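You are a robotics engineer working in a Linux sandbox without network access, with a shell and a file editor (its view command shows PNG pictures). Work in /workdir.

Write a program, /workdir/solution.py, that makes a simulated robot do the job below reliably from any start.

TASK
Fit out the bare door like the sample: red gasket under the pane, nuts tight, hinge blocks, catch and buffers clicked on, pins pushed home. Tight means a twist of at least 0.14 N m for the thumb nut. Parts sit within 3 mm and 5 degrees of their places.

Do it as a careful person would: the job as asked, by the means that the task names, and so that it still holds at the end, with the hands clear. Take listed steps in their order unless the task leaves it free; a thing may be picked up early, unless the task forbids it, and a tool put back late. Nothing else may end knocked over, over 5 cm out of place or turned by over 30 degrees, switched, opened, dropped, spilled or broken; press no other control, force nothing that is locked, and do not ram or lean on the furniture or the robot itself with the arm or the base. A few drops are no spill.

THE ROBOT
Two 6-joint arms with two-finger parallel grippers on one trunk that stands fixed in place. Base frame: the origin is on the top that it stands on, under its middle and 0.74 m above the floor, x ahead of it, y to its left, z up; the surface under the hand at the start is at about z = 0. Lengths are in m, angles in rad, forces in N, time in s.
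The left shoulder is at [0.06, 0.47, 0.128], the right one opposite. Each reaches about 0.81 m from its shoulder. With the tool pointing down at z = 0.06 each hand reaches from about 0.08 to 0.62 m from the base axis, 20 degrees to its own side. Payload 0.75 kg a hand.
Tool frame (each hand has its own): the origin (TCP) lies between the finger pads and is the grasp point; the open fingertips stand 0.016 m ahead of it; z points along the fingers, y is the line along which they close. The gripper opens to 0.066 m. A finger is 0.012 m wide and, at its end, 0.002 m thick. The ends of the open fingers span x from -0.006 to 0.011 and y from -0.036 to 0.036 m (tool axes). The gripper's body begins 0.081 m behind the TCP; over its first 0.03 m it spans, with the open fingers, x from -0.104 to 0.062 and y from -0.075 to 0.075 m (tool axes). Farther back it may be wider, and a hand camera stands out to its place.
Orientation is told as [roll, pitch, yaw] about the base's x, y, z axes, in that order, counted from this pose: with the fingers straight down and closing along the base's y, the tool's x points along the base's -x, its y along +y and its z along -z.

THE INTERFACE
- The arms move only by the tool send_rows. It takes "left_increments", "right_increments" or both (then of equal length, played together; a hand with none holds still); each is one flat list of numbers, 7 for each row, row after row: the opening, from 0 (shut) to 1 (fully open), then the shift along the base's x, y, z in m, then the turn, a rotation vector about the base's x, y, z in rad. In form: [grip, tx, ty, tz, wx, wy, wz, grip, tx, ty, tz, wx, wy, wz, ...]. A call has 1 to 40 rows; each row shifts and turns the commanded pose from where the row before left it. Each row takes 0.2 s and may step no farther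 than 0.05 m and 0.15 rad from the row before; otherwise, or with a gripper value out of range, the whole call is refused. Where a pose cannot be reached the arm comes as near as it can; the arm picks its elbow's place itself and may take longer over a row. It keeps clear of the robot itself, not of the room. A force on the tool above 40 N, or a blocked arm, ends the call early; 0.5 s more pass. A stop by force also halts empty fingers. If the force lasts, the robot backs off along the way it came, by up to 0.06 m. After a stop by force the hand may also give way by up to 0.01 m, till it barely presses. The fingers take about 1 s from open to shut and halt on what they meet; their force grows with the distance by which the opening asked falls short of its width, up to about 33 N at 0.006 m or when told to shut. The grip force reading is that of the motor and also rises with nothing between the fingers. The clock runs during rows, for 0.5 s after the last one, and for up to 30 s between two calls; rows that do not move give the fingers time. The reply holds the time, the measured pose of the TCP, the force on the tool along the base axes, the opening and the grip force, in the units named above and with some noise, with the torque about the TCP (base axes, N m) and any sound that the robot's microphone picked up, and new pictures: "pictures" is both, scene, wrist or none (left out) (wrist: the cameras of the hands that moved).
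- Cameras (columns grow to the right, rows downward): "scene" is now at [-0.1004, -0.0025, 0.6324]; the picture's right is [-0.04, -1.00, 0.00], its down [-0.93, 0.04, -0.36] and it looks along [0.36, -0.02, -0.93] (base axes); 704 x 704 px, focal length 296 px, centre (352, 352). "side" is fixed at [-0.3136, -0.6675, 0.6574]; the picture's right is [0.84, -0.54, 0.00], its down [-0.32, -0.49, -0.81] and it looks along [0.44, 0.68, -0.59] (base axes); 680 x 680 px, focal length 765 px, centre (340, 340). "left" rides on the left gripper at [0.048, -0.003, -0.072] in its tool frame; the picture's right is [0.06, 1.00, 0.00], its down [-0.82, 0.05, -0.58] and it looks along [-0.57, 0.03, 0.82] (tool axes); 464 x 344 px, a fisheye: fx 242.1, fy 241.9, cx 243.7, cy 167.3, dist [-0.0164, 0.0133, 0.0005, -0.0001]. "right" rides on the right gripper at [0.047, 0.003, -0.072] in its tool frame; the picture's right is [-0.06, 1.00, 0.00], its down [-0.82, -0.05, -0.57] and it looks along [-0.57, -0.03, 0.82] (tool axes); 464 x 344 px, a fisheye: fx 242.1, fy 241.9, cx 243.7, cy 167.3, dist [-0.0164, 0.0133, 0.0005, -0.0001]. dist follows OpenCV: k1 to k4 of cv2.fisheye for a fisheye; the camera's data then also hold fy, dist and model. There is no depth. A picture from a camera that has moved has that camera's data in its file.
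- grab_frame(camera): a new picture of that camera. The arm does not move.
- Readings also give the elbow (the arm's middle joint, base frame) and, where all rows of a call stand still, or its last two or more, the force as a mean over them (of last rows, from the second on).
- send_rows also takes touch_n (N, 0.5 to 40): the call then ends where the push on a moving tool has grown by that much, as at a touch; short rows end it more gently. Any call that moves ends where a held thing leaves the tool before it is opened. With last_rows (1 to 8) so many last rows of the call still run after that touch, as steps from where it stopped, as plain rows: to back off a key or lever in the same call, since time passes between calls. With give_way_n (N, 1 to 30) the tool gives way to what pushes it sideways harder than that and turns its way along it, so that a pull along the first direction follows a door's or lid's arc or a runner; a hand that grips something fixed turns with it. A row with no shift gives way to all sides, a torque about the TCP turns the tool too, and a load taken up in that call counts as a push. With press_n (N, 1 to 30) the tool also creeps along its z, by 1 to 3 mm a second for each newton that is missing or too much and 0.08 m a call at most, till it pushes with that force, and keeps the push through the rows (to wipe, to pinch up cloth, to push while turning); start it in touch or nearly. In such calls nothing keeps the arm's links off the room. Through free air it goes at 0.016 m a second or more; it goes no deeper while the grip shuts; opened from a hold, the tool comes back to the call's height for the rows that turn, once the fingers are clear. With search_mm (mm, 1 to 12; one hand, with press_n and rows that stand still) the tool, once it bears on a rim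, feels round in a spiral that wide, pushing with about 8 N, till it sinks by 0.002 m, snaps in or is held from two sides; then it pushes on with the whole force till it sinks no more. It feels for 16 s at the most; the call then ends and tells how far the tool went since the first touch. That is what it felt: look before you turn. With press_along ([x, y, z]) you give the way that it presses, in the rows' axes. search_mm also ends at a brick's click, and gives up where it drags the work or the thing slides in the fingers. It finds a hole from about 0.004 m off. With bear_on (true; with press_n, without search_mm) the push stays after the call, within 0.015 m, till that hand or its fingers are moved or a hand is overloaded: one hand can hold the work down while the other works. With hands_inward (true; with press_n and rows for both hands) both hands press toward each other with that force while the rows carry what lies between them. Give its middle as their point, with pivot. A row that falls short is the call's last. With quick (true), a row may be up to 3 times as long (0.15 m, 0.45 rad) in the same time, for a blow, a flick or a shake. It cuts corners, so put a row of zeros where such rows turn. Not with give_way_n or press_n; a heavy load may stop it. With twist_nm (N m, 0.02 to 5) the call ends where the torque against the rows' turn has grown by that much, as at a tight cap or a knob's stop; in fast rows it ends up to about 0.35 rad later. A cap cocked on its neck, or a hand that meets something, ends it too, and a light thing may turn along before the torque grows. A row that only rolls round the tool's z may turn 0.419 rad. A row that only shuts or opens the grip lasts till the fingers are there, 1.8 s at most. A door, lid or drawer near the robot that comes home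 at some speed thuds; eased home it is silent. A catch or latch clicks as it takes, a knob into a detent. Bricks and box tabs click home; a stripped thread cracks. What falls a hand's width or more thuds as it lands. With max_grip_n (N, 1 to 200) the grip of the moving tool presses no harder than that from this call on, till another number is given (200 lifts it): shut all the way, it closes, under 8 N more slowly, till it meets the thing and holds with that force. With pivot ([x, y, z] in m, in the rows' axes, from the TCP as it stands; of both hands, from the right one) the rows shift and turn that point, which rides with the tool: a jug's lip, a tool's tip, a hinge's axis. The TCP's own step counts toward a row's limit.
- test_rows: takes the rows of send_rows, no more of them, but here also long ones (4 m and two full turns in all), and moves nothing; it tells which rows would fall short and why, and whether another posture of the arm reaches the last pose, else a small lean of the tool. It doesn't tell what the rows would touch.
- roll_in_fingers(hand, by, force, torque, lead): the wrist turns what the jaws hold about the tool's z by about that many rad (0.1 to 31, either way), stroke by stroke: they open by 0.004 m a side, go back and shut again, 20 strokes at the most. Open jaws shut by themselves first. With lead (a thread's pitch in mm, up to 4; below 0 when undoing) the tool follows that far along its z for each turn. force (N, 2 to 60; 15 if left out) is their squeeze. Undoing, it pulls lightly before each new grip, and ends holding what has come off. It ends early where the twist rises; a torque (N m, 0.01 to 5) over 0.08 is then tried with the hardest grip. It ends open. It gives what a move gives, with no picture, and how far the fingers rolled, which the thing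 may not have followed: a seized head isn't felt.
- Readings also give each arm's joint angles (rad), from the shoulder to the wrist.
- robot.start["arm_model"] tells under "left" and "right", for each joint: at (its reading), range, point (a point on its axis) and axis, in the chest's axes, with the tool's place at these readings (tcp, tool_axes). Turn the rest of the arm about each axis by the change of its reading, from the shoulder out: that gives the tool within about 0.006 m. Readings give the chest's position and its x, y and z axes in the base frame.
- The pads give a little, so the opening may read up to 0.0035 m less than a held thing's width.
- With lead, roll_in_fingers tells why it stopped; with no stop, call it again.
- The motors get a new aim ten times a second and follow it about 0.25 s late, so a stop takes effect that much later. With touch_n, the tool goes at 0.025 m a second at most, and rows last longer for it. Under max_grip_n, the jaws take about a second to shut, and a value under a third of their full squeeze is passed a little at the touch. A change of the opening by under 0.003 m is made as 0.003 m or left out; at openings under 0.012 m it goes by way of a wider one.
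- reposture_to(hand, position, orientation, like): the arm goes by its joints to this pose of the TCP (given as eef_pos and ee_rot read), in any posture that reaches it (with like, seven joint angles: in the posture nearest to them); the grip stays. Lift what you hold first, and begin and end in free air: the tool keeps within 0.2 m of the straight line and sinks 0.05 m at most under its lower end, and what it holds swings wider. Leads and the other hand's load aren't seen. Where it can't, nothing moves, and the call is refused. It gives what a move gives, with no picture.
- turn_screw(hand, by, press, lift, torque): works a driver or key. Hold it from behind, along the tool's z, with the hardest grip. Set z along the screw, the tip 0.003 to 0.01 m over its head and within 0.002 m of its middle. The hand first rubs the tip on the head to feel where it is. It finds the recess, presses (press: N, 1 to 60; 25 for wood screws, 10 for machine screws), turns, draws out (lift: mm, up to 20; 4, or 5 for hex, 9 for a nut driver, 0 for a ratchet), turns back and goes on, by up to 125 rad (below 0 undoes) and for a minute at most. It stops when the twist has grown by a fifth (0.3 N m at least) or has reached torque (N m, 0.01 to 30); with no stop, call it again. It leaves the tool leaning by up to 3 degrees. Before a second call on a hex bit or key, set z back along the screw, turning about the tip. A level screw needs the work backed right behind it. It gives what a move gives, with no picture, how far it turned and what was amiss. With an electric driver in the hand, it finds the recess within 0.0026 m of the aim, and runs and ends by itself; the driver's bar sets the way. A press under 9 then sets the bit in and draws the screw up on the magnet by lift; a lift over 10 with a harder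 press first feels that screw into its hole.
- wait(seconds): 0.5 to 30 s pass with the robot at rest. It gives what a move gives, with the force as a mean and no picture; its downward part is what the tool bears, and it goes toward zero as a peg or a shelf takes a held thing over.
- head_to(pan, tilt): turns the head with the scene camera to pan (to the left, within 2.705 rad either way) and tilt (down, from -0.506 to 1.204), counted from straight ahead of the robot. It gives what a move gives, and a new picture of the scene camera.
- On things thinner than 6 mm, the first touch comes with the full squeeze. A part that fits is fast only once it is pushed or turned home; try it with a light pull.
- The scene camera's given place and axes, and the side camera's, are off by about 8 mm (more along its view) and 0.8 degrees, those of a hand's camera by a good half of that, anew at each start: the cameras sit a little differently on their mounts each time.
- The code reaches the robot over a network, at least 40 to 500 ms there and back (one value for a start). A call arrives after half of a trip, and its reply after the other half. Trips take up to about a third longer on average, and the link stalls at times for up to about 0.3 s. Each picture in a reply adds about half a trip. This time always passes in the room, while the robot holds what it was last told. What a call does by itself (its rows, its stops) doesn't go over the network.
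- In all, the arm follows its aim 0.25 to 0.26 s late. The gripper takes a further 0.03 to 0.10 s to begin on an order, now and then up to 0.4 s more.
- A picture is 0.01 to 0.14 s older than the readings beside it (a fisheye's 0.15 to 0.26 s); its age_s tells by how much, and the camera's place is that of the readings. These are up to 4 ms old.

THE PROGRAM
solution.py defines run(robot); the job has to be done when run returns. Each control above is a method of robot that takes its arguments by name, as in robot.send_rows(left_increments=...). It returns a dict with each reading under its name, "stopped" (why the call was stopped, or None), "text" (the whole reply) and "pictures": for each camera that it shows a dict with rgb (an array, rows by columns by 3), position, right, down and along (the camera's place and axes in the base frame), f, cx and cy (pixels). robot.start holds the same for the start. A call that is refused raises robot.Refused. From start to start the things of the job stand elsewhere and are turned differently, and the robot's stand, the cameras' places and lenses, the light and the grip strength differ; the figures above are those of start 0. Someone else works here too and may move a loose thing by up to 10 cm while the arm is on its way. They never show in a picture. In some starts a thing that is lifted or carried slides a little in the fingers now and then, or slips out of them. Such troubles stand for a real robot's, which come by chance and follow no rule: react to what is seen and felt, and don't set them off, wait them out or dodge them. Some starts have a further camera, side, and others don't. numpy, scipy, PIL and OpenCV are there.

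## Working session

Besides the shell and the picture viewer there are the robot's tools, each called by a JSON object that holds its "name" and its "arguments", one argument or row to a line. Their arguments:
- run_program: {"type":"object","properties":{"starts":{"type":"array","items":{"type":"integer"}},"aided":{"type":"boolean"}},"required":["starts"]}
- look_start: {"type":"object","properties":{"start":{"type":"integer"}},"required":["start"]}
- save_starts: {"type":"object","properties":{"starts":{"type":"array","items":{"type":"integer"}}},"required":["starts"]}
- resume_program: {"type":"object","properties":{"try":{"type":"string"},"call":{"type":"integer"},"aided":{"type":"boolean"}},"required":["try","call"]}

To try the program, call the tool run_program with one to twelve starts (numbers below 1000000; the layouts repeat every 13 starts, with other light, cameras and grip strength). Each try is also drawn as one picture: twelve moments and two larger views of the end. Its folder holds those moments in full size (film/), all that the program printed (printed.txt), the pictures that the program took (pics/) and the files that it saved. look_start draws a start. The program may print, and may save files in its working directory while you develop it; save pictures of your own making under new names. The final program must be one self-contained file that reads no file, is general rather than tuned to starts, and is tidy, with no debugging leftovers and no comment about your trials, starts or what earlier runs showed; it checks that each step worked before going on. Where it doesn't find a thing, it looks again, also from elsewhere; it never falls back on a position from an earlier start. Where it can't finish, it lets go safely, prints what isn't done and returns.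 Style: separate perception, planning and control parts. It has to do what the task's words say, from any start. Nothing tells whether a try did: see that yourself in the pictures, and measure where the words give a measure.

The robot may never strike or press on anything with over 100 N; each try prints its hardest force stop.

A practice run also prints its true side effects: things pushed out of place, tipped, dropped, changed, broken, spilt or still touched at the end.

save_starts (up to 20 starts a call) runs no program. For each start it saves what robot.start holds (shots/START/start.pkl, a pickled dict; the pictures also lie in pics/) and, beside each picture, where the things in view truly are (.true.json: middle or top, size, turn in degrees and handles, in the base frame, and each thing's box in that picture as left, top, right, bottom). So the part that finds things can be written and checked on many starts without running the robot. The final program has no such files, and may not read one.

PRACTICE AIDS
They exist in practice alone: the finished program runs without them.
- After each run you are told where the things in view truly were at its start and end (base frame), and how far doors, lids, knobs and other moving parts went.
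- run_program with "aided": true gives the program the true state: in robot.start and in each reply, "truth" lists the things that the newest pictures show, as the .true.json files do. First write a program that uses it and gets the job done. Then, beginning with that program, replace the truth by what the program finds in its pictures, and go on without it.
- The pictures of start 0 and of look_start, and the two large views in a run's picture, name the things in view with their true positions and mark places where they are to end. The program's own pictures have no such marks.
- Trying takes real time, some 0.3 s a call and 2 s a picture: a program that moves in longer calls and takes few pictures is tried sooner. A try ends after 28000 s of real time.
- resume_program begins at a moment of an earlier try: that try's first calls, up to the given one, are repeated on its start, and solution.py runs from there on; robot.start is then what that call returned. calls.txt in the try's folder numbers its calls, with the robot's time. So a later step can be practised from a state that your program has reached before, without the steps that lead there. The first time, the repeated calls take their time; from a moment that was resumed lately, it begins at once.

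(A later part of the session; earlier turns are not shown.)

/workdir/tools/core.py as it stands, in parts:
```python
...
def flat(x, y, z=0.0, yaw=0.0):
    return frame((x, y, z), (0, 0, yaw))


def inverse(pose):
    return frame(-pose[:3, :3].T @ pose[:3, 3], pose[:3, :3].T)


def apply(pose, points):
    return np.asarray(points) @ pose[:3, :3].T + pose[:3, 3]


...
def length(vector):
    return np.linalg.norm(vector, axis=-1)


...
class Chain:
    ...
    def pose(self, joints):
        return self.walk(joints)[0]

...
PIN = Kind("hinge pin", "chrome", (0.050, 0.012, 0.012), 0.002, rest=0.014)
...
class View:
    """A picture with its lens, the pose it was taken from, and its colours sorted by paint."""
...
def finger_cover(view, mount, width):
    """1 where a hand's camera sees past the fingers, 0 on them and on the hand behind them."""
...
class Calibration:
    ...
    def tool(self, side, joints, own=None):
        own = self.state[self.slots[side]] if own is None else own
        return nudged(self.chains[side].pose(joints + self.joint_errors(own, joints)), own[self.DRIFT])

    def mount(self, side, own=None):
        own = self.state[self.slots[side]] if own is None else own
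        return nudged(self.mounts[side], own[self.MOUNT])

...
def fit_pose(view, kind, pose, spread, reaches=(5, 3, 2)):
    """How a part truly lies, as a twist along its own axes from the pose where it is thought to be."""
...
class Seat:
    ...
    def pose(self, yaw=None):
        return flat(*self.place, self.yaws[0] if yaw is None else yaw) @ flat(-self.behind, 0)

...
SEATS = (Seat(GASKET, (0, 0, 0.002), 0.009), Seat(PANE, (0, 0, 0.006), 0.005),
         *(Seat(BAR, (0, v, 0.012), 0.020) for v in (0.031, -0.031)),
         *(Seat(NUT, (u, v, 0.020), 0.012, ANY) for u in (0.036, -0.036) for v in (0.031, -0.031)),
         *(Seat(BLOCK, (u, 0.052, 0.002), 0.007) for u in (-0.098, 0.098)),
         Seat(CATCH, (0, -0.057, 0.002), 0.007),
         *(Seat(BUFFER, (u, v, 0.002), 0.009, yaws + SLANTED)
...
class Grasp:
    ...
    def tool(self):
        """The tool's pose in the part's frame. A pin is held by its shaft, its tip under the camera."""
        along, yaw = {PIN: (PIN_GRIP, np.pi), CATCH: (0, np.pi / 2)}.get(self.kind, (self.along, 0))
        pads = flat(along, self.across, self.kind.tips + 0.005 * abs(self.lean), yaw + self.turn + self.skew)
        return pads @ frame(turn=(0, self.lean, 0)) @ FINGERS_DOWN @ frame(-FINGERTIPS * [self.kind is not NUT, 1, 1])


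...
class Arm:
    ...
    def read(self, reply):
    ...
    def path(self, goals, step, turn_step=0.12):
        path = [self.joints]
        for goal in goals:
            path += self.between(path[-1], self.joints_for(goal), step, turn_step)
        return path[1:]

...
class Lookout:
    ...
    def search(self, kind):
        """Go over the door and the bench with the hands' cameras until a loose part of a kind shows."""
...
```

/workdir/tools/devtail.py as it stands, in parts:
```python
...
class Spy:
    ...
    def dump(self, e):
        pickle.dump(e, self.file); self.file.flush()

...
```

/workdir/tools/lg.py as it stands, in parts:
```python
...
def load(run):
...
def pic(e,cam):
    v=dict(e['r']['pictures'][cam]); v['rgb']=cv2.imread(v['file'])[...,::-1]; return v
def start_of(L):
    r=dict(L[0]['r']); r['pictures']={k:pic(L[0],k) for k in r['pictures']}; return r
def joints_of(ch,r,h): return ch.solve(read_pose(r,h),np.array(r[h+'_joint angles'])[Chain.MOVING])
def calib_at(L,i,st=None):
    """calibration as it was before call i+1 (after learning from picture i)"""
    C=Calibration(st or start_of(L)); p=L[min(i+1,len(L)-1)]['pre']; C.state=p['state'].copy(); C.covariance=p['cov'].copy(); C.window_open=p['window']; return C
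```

View /workdir/view/a.png

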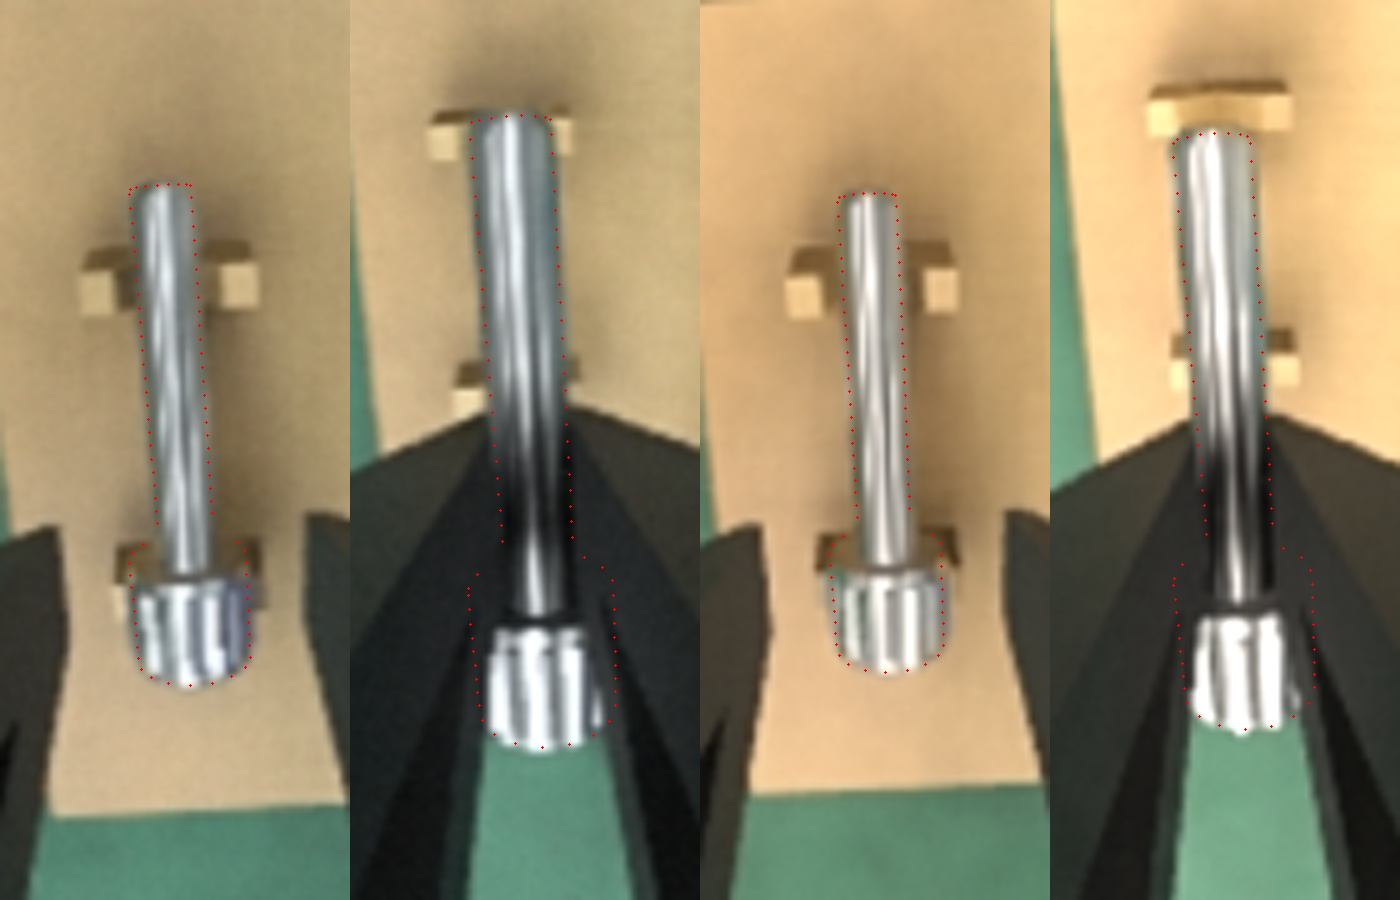

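```bash
cd /workdir && cat > /tmp/p3.py <<'EOF'
import sys,re; sys.path.insert(0,'/workdir/tools')
from lg import *
out=[]
for d in sorted(glob.glob('/workdir/runs/01[678]_start*')+glob.glob('/workdir/runs/021_start*')):
    run=d.split('/')[-1]; L=load(run); st=start_of(L)
    lines=open(d+'/notes.txt').read().split('\n'); fresh=False
    num=lambda l:int(re.match(r'\[(\d+)',l).group(1))
    for i,l in enumerate(lines):
        if 'TAKE' in l and 'pin' in l: src='pane' if ' 12.0]' in l else 'rack'
        if 'locate hinge pin' in l: nl=num(l)
        if 'gripped' in l: ng=num(l); nh=num(lines[i+1]); fresh=True; w=float(l.split('w')[1].split()[0])
        if 'PLACE' in l: seat=l.split('PLACE')[1]
        if 'pin at -2.0' not in l or not fresh: continue
        fresh=False; n=num(l)
        short=next((x for x in lines[i:] if 'pin short' in x),None)
        if not short: continue
        ok=float(short.split('[')[2].split()[0])>-30
        side='right' if 'right' in seat else 'left'
        k=max(j for j in range(n) if side in L[j]['r']['pictures'])
        C=calib_at(L,k,st); held=L[k+1]['pre']['held'][side][1]
        T=C.tool(side,joints_of(C.chains[side],L[k]['r'],side))
        seatp=SEATS[16 if '(80' in seat else 15].pose()
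        est=inverse(C.door@seatp)@T@held
        tr=L[k]['r']['truth']; E=apply(T@held,(0.019,0,0.006))
        pin=min((x for x in tr if x['name']=='hinge pin'),key=lambda x:length(np.array(x['centre'])-E))
        door=[x for x in tr if 'bare' in x['name']][0]; D=flat(*door['centre'][:2],0,np.radians(door['yaw']))@seatp
        off=apply(inverse(D),pin['centre'])-apply(est,(0.019,0,0.006))
        C2=calib_at(L,nh,st); j=joints_of(C2.chains[side],L[nh]['r'],side)
        C3=calib_at(L,nl-1,st); 
        out.append(dict(run=run,src=src,side=side,ok=ok,off=off,held=held,held0=L[nh]['pre']['held'][side][1],pic=pic(L[nh],side),mount=C2.mount(side),mount_door=C.mount(side),width=L[nh]['r'][side+'_grip_width'],
            doorpic=pic(L[k],side),tilt=pin.get('tilt'),w=w,size=pin.get('size'),
            overhang=float(re.search(r'OVERHANG %s (\S+)'%side,open(d+'/notes.txt').read()).group(1))))
pickle.dump(out,open('/tmp/pins.pkl','wb')); print(len(out), out[0]['size'])
EOF
./py /tmp/p3.py; cat > /tmp/p4.py <<'EOF'
import sys,re; sys.path.insert(0,'/workdir/tools')
from lg import *
import core
D=pickle.load(open('/tmp/pins.pkl','rb'))
rows=[]
for d in D:
    v=View(d['pic']); v.pose=d['mount_door']; v.clear=finger_cover(v,d['mount'],d['width'])
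    f=fit_pose(v,PIN,d['held'],[0.004,0.0005,0.004,0.005,0.003,0.02],(8,4,3,2))
    p=f.values if f else np.full(6,np.nan)
    rows.append(np.r_[d['off']*1e3,p[:3]*1e3])
    print(d['run'],d['src'],d['side'][0],'OK ' if d['ok'] else 'BAD','w',d['w'],'oh',d['overhang'],'tilt',d['tilt'],'true',d['off']*1e3,'fit',p*1e3,f and '%.2f'%f.share,'held z %.1f'%(apply(d['held'],(0.015,0,0.006))[2]*1e3))
EOF
./py /tmp/p4.py
```

```text
62 [0.012, 0.012, 0.05]
017_start41 pane l OK  w 4.4 oh -1.9 tilt 89 true [ 0.2  0.5  1.3] fit [-0.2  0.0 -0.1 -0.0 -0.1  0.1] 0.89 held z 9.5
017_start41 rack r BAD w 4.6 oh 1.8 tilt 91 true [ 1.4  0.3  2.9] fit [-0.4 -0.0 -0.6 -0.0 -0.2  0.4] 1.00 held z 14.2
017_start42 pane l OK  w 4.9 oh -1.7 tilt 90 true [-0.1  0.1  0.4] fit [-0.1 -0.4 -0.7  0.2 -0.2  1.1] 0.69 held z 10.0
017_start42 pane l OK  w 4.9 oh -1.7 tilt 89 true [ 0.0  0.3  1.6] fit [-0.3  0.1 -0.5 -0.0 -0.2 -0.2] 0.94 held z 11.5
017_start43 pane l OK  w 4.7 oh 1.5 tilt 89 true [ 0.1  1.0  1.0] fit [-0.1  0.0 -0.0 -0.0 -0.1 -0.2] 0.88 held z 13.1
017_start43 pane r OK  w 4.7 oh -0.3 tilt 90 true [ 0.4 -0.1  0.1] fit [-0.7  0.2 -0.1 -0.1 -0.2 -4.3] 0.76 held z 11.5
017_start44 pane l OK  w 4.6 oh 0.1 tilt 89 true [ 0.3 -0.0  0.6] fit [-0.1  0.0  0.2  0.0 -0.2 -0.2] 0.88 held z 10.0
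017_start44 rack r BAD w 4.6 oh -1.0 tilt 90 true [ 1.0 -0.2  3.0] fit [-0.1  0.0 -0.3  0.0 -0.1 -0.7] 0.99 held z 9.9
017_start45 pane l OK  w 4.8 oh 0.0 tilt 89 true [ 0.6  0.8  0.9] fit [ 0.2 -0.0  0.9  0.0 -0.3  0.6] 0.86 held z 11.1
017_start45 pane r BAD w 4.8 oh 0.0 tilt 89 true [ 0.6 -0.3  1.9] fit [-0.3  0.0 -0.4  0.0 -0.2 -0.0] 0.99 held z 12.1
017_start46 pane l OK  w 4.6 oh 1.8 tilt 90 true [ 0.6 -0.7  0.7] fit [ 0.0 -0.0  0.3 -0.0 -0.2  0.3] 0.90 held z 12.8
017_start47 pane l OK  w 4.7 oh 3.8 tilt 89 true [ 1.1  0.8  0.8] fit [-0.3 -0.1 -1.1  0.0 -0.2  0.3] 1.00 held z 14.5
017_start47 rack r BAD w 4.7 oh 1.6 tilt 89 true [ 2.2 -0.4  2.5] fit [-0.2  0.0 -0.4 -0.0 -0.3  0.3] 1.00 held z 13.2
017_start48 pane l OK  w 4.8 oh -0.2 tilt 89 true [ 0.2 -0.2  1.2] fit [-0.0  0.0  0.2 -0.0 -0.2  0.2] 0.88 held z 12.3
017_start48 rack r BAD w 4.6 oh -1.0 tilt 89 true [ 0.8 -0.9  2.5] fit [-0.1 -0.0 -0.4  0.0 -0.4  0.4] 1.00 held z 9.3
017_start49 pane l OK  w 4.8 oh -0.7 tilt 89 true [ 1.4  0.5  1.4] fit [-0.1 -0.0  0.1 -0.0 -0.1  1.0] 0.81 held z 11.0
017_start49 rack r OK  w 4.6 oh 0.6 tilt 89 true [ 1.2 -1.0  3.1] fit [-0.2  0.0 -0.4 -0.0 -0.1 -0.9] 0.99 held z 12.2
017_start50 pane l OK  w 4.5 oh 0.1 tilt 89 true [ 0.2 -0.6  0.5] fit [-0.2  0.0  0.6 -0.0 -0.3 -0.1] 0.86 held z 13.0
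017_start50 rack r BAD w 4.5 oh -1.4 tilt 89 true [ 1.4 -1.4  3.2] fit [-0.1 -0.0  0.3  0.0 -0.1 -0.1] 0.99 held z 9.9
017_start51 pane l BAD w 4.9 oh 1.8 tilt 89 true [ 1.5  0.5  2.0] fit [-0.3  0.0 -0.4 -0.0 -0.2 -0.5] 0.98 held z 13.5
017_start51 rack r BAD w 4.9 oh 0.3 tilt 90 true [ 1.2 -1.0  2.6] fit [-0.2  0.0 -0.1  0.0 -0.3 -0.1] 1.00 held z 11.0
017_start53 pane l BAD w 4.8 oh 0.4 tilt 89 true [ 1.6  0.8  1.5] fit [-0.1 -0.1 -0.5  0.1 -0.2  0.9] 0.85 held z 13.5
018_start26 pane l OK  w 4.5 oh 1.7 tilt 89 true [-0.6 -0.1  0.6] fit [-0.2  0.0 -0.2 -0.0 -0.2  0.4] 0.92 held z 12.0
018_start26 rack r BAD w 4.5 oh 1.7 tilt 90 true [ 1.3 -0.5  3.4] fit [-0.1  0.1 -0.4 -0.0 -0.3 -0.5] 1.00 held z 13.6
018_start42 pane l OK  w 4.9 oh -1.4 tilt 91 true [-0.7 -0.3  1.1] fit [-0.4 -0.2 -0.3  0.1 -0.2  4.4] 0.72 held z 10.1
018_start42 pane r OK  w 4.9 oh 4.2 tilt 89 true [ 0.4 -0.7  1.4] fit [-0.4  0.1 -0.7 -0.0 -0.2  1.0] 0.91 held z 16.6
018_start44 pane l OK  w 4.6 oh -1.1 tilt 89 true [ 0.4  0.1  0.8] fit [-0.0  0.0  0.2 -0.0 -0.2  0.5] 0.90 held z 10.0
018_start44 rack r BAD w 4.6 oh -0.0 tilt 89 true [ 0.9 -0.1  2.5] fit [-0.1  0.0 -0.3  0.0 -0.2  0.0] 1.00 held z 11.7
018_start46 pane l OK  w 4.6 oh 1.5 tilt 90 true [ 1.3  0.9  1.4] fit [-0.0 -0.0  0.2  0.0 -0.1 -0.1] 0.92 held z 13.4
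018_start46 rack r OK  w 4.6 oh -2.4 tilt 89 true [ 1.1 -0.3  2.3] fit [-0.1 -0.0 -0.2  0.0 -0.3 -0.1] 1.00 held z 7.9
018_start47 pane l OK  w 4.7 oh 2.5 tilt 90 true [ 1.5 -0.1  1.9] fit [-0.1 -0.0 -0.2  0.0 -0.2  0.2] 0.93 held z 13.9
018_start47 rack r OK  w 4.7 oh 2.0 tilt 89 true [ 1.4 -0.8  2.5] fit [-0.1  0.0 -0.2 -0.0 -0.4  0.1] 0.99 held z 13.2
018_start48 pane l OK  w 4.8 oh -0.2 tilt 91 true [-0.3 -0.7  0.6] fit [-0.0  0.0  0.1 -0.0 -0.2 -0.6] 0.92 held z 12.4
018_start48 rack r OK  w 4.6 oh -1.3 tilt 89 true [ 1.7  0.0  2.4] fit [-0.0  0.0 -0.1 -0.0 -0.4 -0.1] 0.99 held z 8.9
018_start50 pane l OK  w 4.8 oh -1.4 tilt 90 true [-0.3 -0.0  0.6] fit [ 0.0  0.0  0.8 -0.0 -0.2 -0.2] 0.89 held z 12.1
018_start50 rack r OK  w 4.5 oh -0.6 tilt 90 true [ 0.6 -0.2  3.3] fit [-0.1  0.0 -0.2  0.0 -0.2 -0.5] 0.98 held z 10.8
021_start42 pane l OK  w 4.9 oh -2.3 tilt 90 true [-0.4 -0.0  0.6] fit [-0.1  0.0 -0.4 -0.0 -0.1  0.4] 0.84 held z 10.1
021_start42 pane r OK  w 4.9 oh 4.8 tilt 89 true [ 0.3 -0.5  1.0] fit [-0.4  0.0 -0.8  0.0 -0.1  1.2] 0.90 held z 16.7
021_start43 pane l OK  w 4.5 oh 2.5 tilt 90 true [ 1.1  0.1  1.0] fit [-0.1  0.0 -0.0 -0.0 -0.2 -0.5] 0.84 held z 13.3
021_start43 pane r OK  w 4.7 oh -0.2 tilt 89 true [ 1.6 -0.5  1.2] fit [-0.1  0.0 -0.2 -0.0 -0.2 -0.2] 0.92 held z 11.5
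021_start45 pane l OK  w 4.8 oh -2.8 tilt 90 true [-0.2  1.0 -0.1] fit [-0.2 -0.0  0.2  0.0 -0.2  0.0] 0.90 held z 10.1
021_start45 pane r OK  w 4.8 oh -0.7 tilt 89 true [ 0.7 -0.1  2.4] fit [-0.5  0.1 -0.9 -0.0 -0.3 -0.9] 0.96 held z 10.4
021_start46 pane l OK  w 4.6 oh 1.1 tilt 90 true [ 1.4  0.8  0.7] fit [-0.0 -0.0  0.1 -0.0 -0.2  0.2] 0.92 held z 12.3
021_start46 rack r OK  w 4.6 oh -1.7 tilt 89 true [ 1.7 -0.0  2.2] fit [-0.1  0.0 -0.2  0.0 -0.3 -0.3] 0.99 held z 8.7
021_start65 pane l OK  w 4.6 oh 0.8 tilt 89 true [-0.3  0.3  1.4] fit [-0.2  0.0  0.3 -0.0 -0.2  0.2] 0.92 held z 11.5
021_start65 rack r BAD w 4.6 oh -0.1 tilt 90 true [ 1.2  0.1  3.1] fit [-0.2  0.1 -0.5 -0.0 -0.2  0.1] 0.99 held z 12.4
021_start65 pane r OK  w 4.4 oh -0.1 tilt 90 true [ 0.7 -0.1  0.9] fit [-0.1  0.0 -0.3 -0.0 -0.1 -0.3] 0.82 held z 11.6
021_start67 pane l OK  w 4.5 oh 0.5 tilt 90 true [ 1.5  0.3  2.3] fit [ 0.0  0.0 -0.1 -0.0 -0.2 -1.0] 0.91 held z 11.7
021_start67 rack r BAD w 4.7 oh -0.3 tilt 90 true [ 1.8 -0.1  3.5] fit [-0.1 -0.0 -0.2  0.0 -0.2  0.6] 0.99 held z 10.9
021_start67 pane r OK  w 4.5 oh -0.3 tilt 90 true [ 1.0 -0.8  1.7] fit [-0.1 -0.0 -0.3  0.0 -0.1 -0.4] 0.89 held z 10.1
021_start70 pane l OK  w 4.8 oh -1.4 tilt 89 true [ 0.2  0.1  1.8] fit [-0.3 -0.1 -0.6  0.1 -0.3  1.4] 0.90 held z 10.5
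021_start70 rack r BAD w 4.8 oh 1.4 tilt 90 true [ 1.4 -0.5  3.4] fit [-0.3  0.1 -0.7 -0.1 -0.1 -0.4] 0.99 held z 12.0
021_start70 pane r OK  w 4.8 oh 1.4 tilt 89 true [ 0.2 -0.9  0.9] fit [ 0.0  0.0  0.0 -0.0 -0.2 -0.4] 0.91 held z 11.5
021_start73 pane l BAD w 4.8 oh 3.9 tilt 90 true [ 1.6  0.1  2.6] fit [-0.5 -0.0 -0.8  0.0 -0.1  0.5] 0.95 held z 14.2
021_start73 rack r BAD w 4.5 oh -2.2 tilt 92 true [ 1.9 -0.6  2.8] fit [ 0.2 -0.0  0.8  0.0 -0.2 -0.6] 0.90 held z 10.7
021_start73 pane r OK  w 4.8 oh -2.2 tilt 90 true [ 0.8 -0.7  0.2] fit [ 0.0 -0.0  0.3  0.0 -0.1 -0.0] 0.88 held z 9.5
021_start74 pane l OK  w 4.8 oh -2.2 tilt 90 true [-0.9  0.4  1.0] fit [-0.0  0.0  0.6 -0.0 -0.2  0.3] 0.90 held z 11.1
021_start74 rack r BAD w 4.4 oh 1.7 tilt 90 true [ 1.4 -1.2  3.1] fit [-0.1  0.0 -0.3 -0.0 -0.1  0.1] 1.00 held z 12.9
021_start75 pane l OK  w 4.8 oh 0.4 tilt 90 true [ 0.1  0.2  1.1] fit [-0.2  0.1 -0.3 -0.0 -0.2 -0.4] 0.90 held z 10.9
021_start75 rack r OK  w 4.6 oh 1.1 tilt 90 true [ 1.5 -0.1  3.1] fit [-0.2  0.0 -0.4 -0.0 -0.1 -0.3] 1.00 held z 13.1
021_start76 pane l OK  w 4.7 oh 0.6 tilt 90 true [-0.3 -0.1  2.0] fit [-0.2  0.0 -0.4 -0.0 -0.2 -0.6] 0.96 held z 12.1
021_start76 rack r OK  w 4.7 oh 1.0 tilt 90 true [ 1.6 -0.8  3.3] fit [-0.1 -0.0 -0.2  0.0 -0.2  1.3] 0.99 held z 12.7
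```

```bash
cd /workdir && ls && wc -l src/* && cat /tmp/ed.py && ls runs | tail -30
```

```text
exp
old
pics
py
runs
shots
solution.py
src
start0
tools
view
   225 src/10_base.py
   292 src/20_view.py
   124 src/30_calib.py
   188 src/35_parts.py
   262 src/40_plan.py
   299 src/50_control.py
   173 src/60_skills.py
   552 src/65_fitter.py
   137 src/70_job.py
  2252 total
import re
def sub(f, a, b, n=1):
    p=f if f[0]=='/' else '/workdir/src/'+f; s=open(p).read()
    assert s.count(a)==n, (f, a, s.count(a))
    open(p,'w').write(s.replace(a,b))
019_start53
019_start55
019_start57
019_start61
020_start39
020_start40
020_start41
020_start42
020_start43
020_start44
020_start45
020_start46
020_start47
020_start48
021_start42
021_start43
021_start45
021_start46
021_start53
021_start65
021_start67
021_start70
021_start73
021_start74
021_start75
021_start76
022_start75
023_start75
024_start75
025_start53
```

```bash
cd /workdir && cat src/10_base.py
```

```text
"""Fit out the bare housing door like the sample.

Perception  finds the door and the parts in pictures, and learns from the door's rim and from the
            fingers where each hand and its camera truly are.
Planning    chooses the hand, its turn and a free spot to pass a part over.
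Control     moves the soft arms to true poses, and picks, places, screws and pushes.

Poses are 4 x 4 matrices. The door's frame has x along the door, y toward its hinges and z up from the bench.
"""
from copy import copy
from dataclasses import dataclass, replace
from itertools import cycle, product

import cv2
import numpy as np
from scipy.spatial.transform import Rotation

cv2.setNumThreads(1)

SIDES = ("left", "right")
UP = np.array([0.0, 0.0, 1.0])


class Trouble(Exception):
    """A step did not work out."""


# ======================================================================================================
# Geometry
# ======================================================================================================

def turn_matrix(vector):
    return cv2.Rodrigues(np.asarray(vector, float))[0]


def turn_vector(matrix):
    return Rotation.from_matrix(matrix).as_rotvec()


def frame(place=(0, 0, 0), turn=(0, 0, 0)):
    """A pose from a place and either a rotation vector or a rotation matrix."""
    pose = np.eye(4)
    pose[:3, :3] = turn if np.ndim(turn) == 2 else turn_matrix(turn)
    pose[:3, 3] = place
    return pose


def flat(x, y, z=0.0, yaw=0.0):
    return frame((x, y, z), (0, 0, yaw))


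def inverse(pose):
    return frame(-pose[:3, :3].T @ pose[:3, 3], pose[:3, :3].T)


def apply(pose, points):
    return np.asarray(points) @ pose[:3, :3].T + pose[:3, 3]


def raised(pose, height):
    return frame((0, 0, height)) @ pose


def nudged(pose, twist):
    """The pose shifted and turned about its own origin, along the outer axes."""
    return frame(pose[:3, 3] + twist[:3], turn_matrix(twist[3:]) @ pose[:3, :3])


def gap(start, goal):
    """The twist that nudges start to goal."""
    return np.r_[goal[:3, 3] - start[:3, 3], turn_vector(goal[:3, :3] @ start[:3, :3].T)]


def yaw_of(pose):
    return np.arctan2(pose[1, 0], pose[0, 0])


def wrap(angle, period=2 * np.pi):
    return (angle + period / 2) % period - period / 2


def length(vector):
    return np.linalg.norm(vector, axis=-1)


def unit(vectors):
    return vectors / (length(vectors)[..., None] + 1e-12)


def slopes(function, at, step=1e-6):
    """A function's value and its Jacobian."""
    value = function(at)
    return value, np.stack([(function(at + step * e) - value) / step for e in np.eye(len(at))], 1)


FINGERS_DOWN = frame(turn=np.diag([-1.0, 1.0, -1.0]))


def hand_pose(x, y, z, yaw):
    """Fingers straight down; the camera looks along the heading yaw."""
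    return flat(x, y, z, yaw) @ FINGERS_DOWN


class Chain:
    """The joints of one arm, as its motors read them."""

    MOVING = [0, 1, 3, 4, 5, 6]

    def __init__(self, start, side):
        model, chest = start["arm_model"][side], np.array(start["chest position"])
        self.zero = np.array(model["at"])[self.MOVING]
        self.limits = np.array(model["range"])[self.MOVING].T + [[0.03], [-0.03]]
        self.points = np.array(model["point"])[self.MOVING] + chest
        self.axes = unit(np.array(model["axis"])[self.MOVING])
        axes = Rotation.from_matrix(np.array(model["tool_axes"]).T).as_matrix()
        self.tool = frame(np.array(model["tcp"]) + chest, axes)
        self.shoulder = self.points[1]
        self.foot = flat(*self.shoulder[:2])

    def walk(self, joints):
        """The tool's pose and its Jacobian."""
        turn, shift, points, axes = np.eye(3), np.zeros(3), [], []
        for point, axis, angle in zip(self.points, self.axes, joints - self.zero):
            points.append(turn @ point + shift)
            axes.append(turn @ axis)
            turn = turn @ turn_matrix(axis * angle)
            shift = points[-1] - turn @ point
        pose = frame(shift, turn) @ self.tool
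        return pose, np.vstack([np.cross(axes, pose[:3, 3] - np.array(points)).T, np.array(axes).T])

    def pose(self, joints):
        return self.walk(joints)[0]

    def solve(self, goal, joints):
        """The joints, near the given ones, that bring the tool to the goal or close to it."""
        joints = np.array(joints, float)
        for _ in range(40):
            pose, jacobian = self.walk(joints)
            error = gap(pose, goal)
            if np.abs(error).max() < 1e-6:
                break
            step = np.linalg.solve(jacobian.T @ jacobian + 1e-6 * np.eye(6), jacobian.T @ error)
            joints += step / max(1.0, np.abs(step).max() / 0.4)
            joints[2] = max(joints[2], 0.3)
        return joints


# ======================================================================================================
# What the things look like
# ======================================================================================================

MAT_COLOUR = np.array([0.655, 1, 0.83])
DOOR_HALF = np.array([0.125, 0.07])
WINDOW_HALF = np.array([0.05, 0.02])
FLOOR_Z, RIM_Z, STUD_Z = 0.002, 0.0145, 0.032
TIP = 0.016                 # the fingertips stand this far ahead of the TCP
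FULL_OPENING = 0.066

# Straight edges of a finger's outline in the tool frame, y from its inner face: tip, back and ridge.
FINGER_EDGES = 1e-3 * np.array([[[6.0, -0.3, 19.6], [-3.0, 0.13, 13.3]],
                                [[-3.0, 0.33, 11.4], [-21.6, 5.52, -38.9]],
                                [[8.7, 2.97, 13.2], [15.9, 18.9, -23.2]]])


@dataclass(frozen=True)
class Kind:
    """A kind of part. Its frame lies in the middle of its foot, with x along its length."""
    name: str
    paint: str
    size: tuple
    tips: float             # how far above its foot the fingertips stand when they hold it
    rest: float = 0.0       # the height of its foot on its wooden rack, if it has one
    round: bool = False
    layers: tuple = ((1, 0), (1, 1))    # the scale and the relative height of the sections that show

    @property
    def bodies(self):
        """The corners of the convex bodies that make up its outline."""
        half, height = np.array(self.size[:2]) / 2, self.size[2]
        angles = np.linspace(0, 2 * np.pi, 32, endpoint=False)
        circle = np.c_[np.cos(angles), np.sin(angles)]
        if self is PIN:
            return [np.vstack([np.c_[np.full(32, x), circle * radius + [0, half[1]]] for x in ends])
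                    for radius, ends in ((half[1], (-PIN_HEAD / 2, PIN_HEAD / 2)),
                                         (PIN_SHAFT / 2, (PIN_HEAD / 2, PIN_TIP)))]
        ring = (circle if self.round else np.array([[1, 1], [-1, 1], [-1, -1], [1, -1]])) * half
        return [np.vstack([np.c_[ring * scale, np.full(len(ring), share * height)] for scale, share in self.layers])]

    def lying_on(self, ground):
        """Its height and tilt on a ground of this paint."""
        if ground == "wood":
            return frame((0, 0, self.rest))
        return frame((0, 0, GROUNDS[ground]), (0, PIN_DROOP * (self is PIN), 0))


GROUNDS = {"mat": 0.0, "steel": FLOOR_Z, "green": 0.012}    # heights of the bench, the door's floor and its pane
PIN_HEAD, PIN_TIP = 0.012, 0.044    # a pin's frame lies under the middle of its head, x toward its tip
PIN_DROOP = 0.08                    # the tilt of a pin that lies on a flat ground
PIN_SHAFT, GASKET_WALL = 0.0056, 0.006

GASKET = Kind("gasket", "red", (0.116, 0.052, 0.004), 0.0003, rest=0.016)
PANE = Kind("pane", "green", (0.116, 0.052, 0.006), 0.001, rest=0.016)
BAR = Kind("glazing bar", "blue", (0.104, 0.020, 0.008), 0.002)
NUT = Kind("thumb nut", "brass", (0.020, 0.020, 0.014), 0.004, round=True, layers=((1, 0.95), (1, 1)))
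BLOCK = Kind("hinge block", "black", (0.024, 0.018, 0.033), 0.016)
CATCH = Kind("catch", "white", (0.036, 0.014, 0.018), 0.006)
BUFFER = Kind("buffer", "black", (0.015, 0.015, 0.018), 0.007, round=True, layers=((1, 0), (1, 0.8), (0.8, 1)))
PIN = Kind("hinge pin", "chrome", (0.050, 0.012, 0.012), 0.002, rest=0.014)
KINDS = (GASKET, PANE, BAR, NUT, BLOCK, CATCH, BUFFER, PIN)
SHEETS = (GASKET, PANE, BAR)
FOOT = Kind("foot of an arm", "black", (0.216, 0.216, 0.012), 0, round=True)    # it hides what gets under it


@dataclass(eq=False)
class Part:
    """A loose part, and the paint of the ground that it lies on."""
    kind: Kind
    pose: np.ndarray
    ground: str
    propped: bool = False   # it rests on other things, at the height and tilt of its pose

    @property
    def astray(self):
        """Whether it lies on or among other things, so that its height is in doubt."""
        return self.propped or self.ground == "steel"
```

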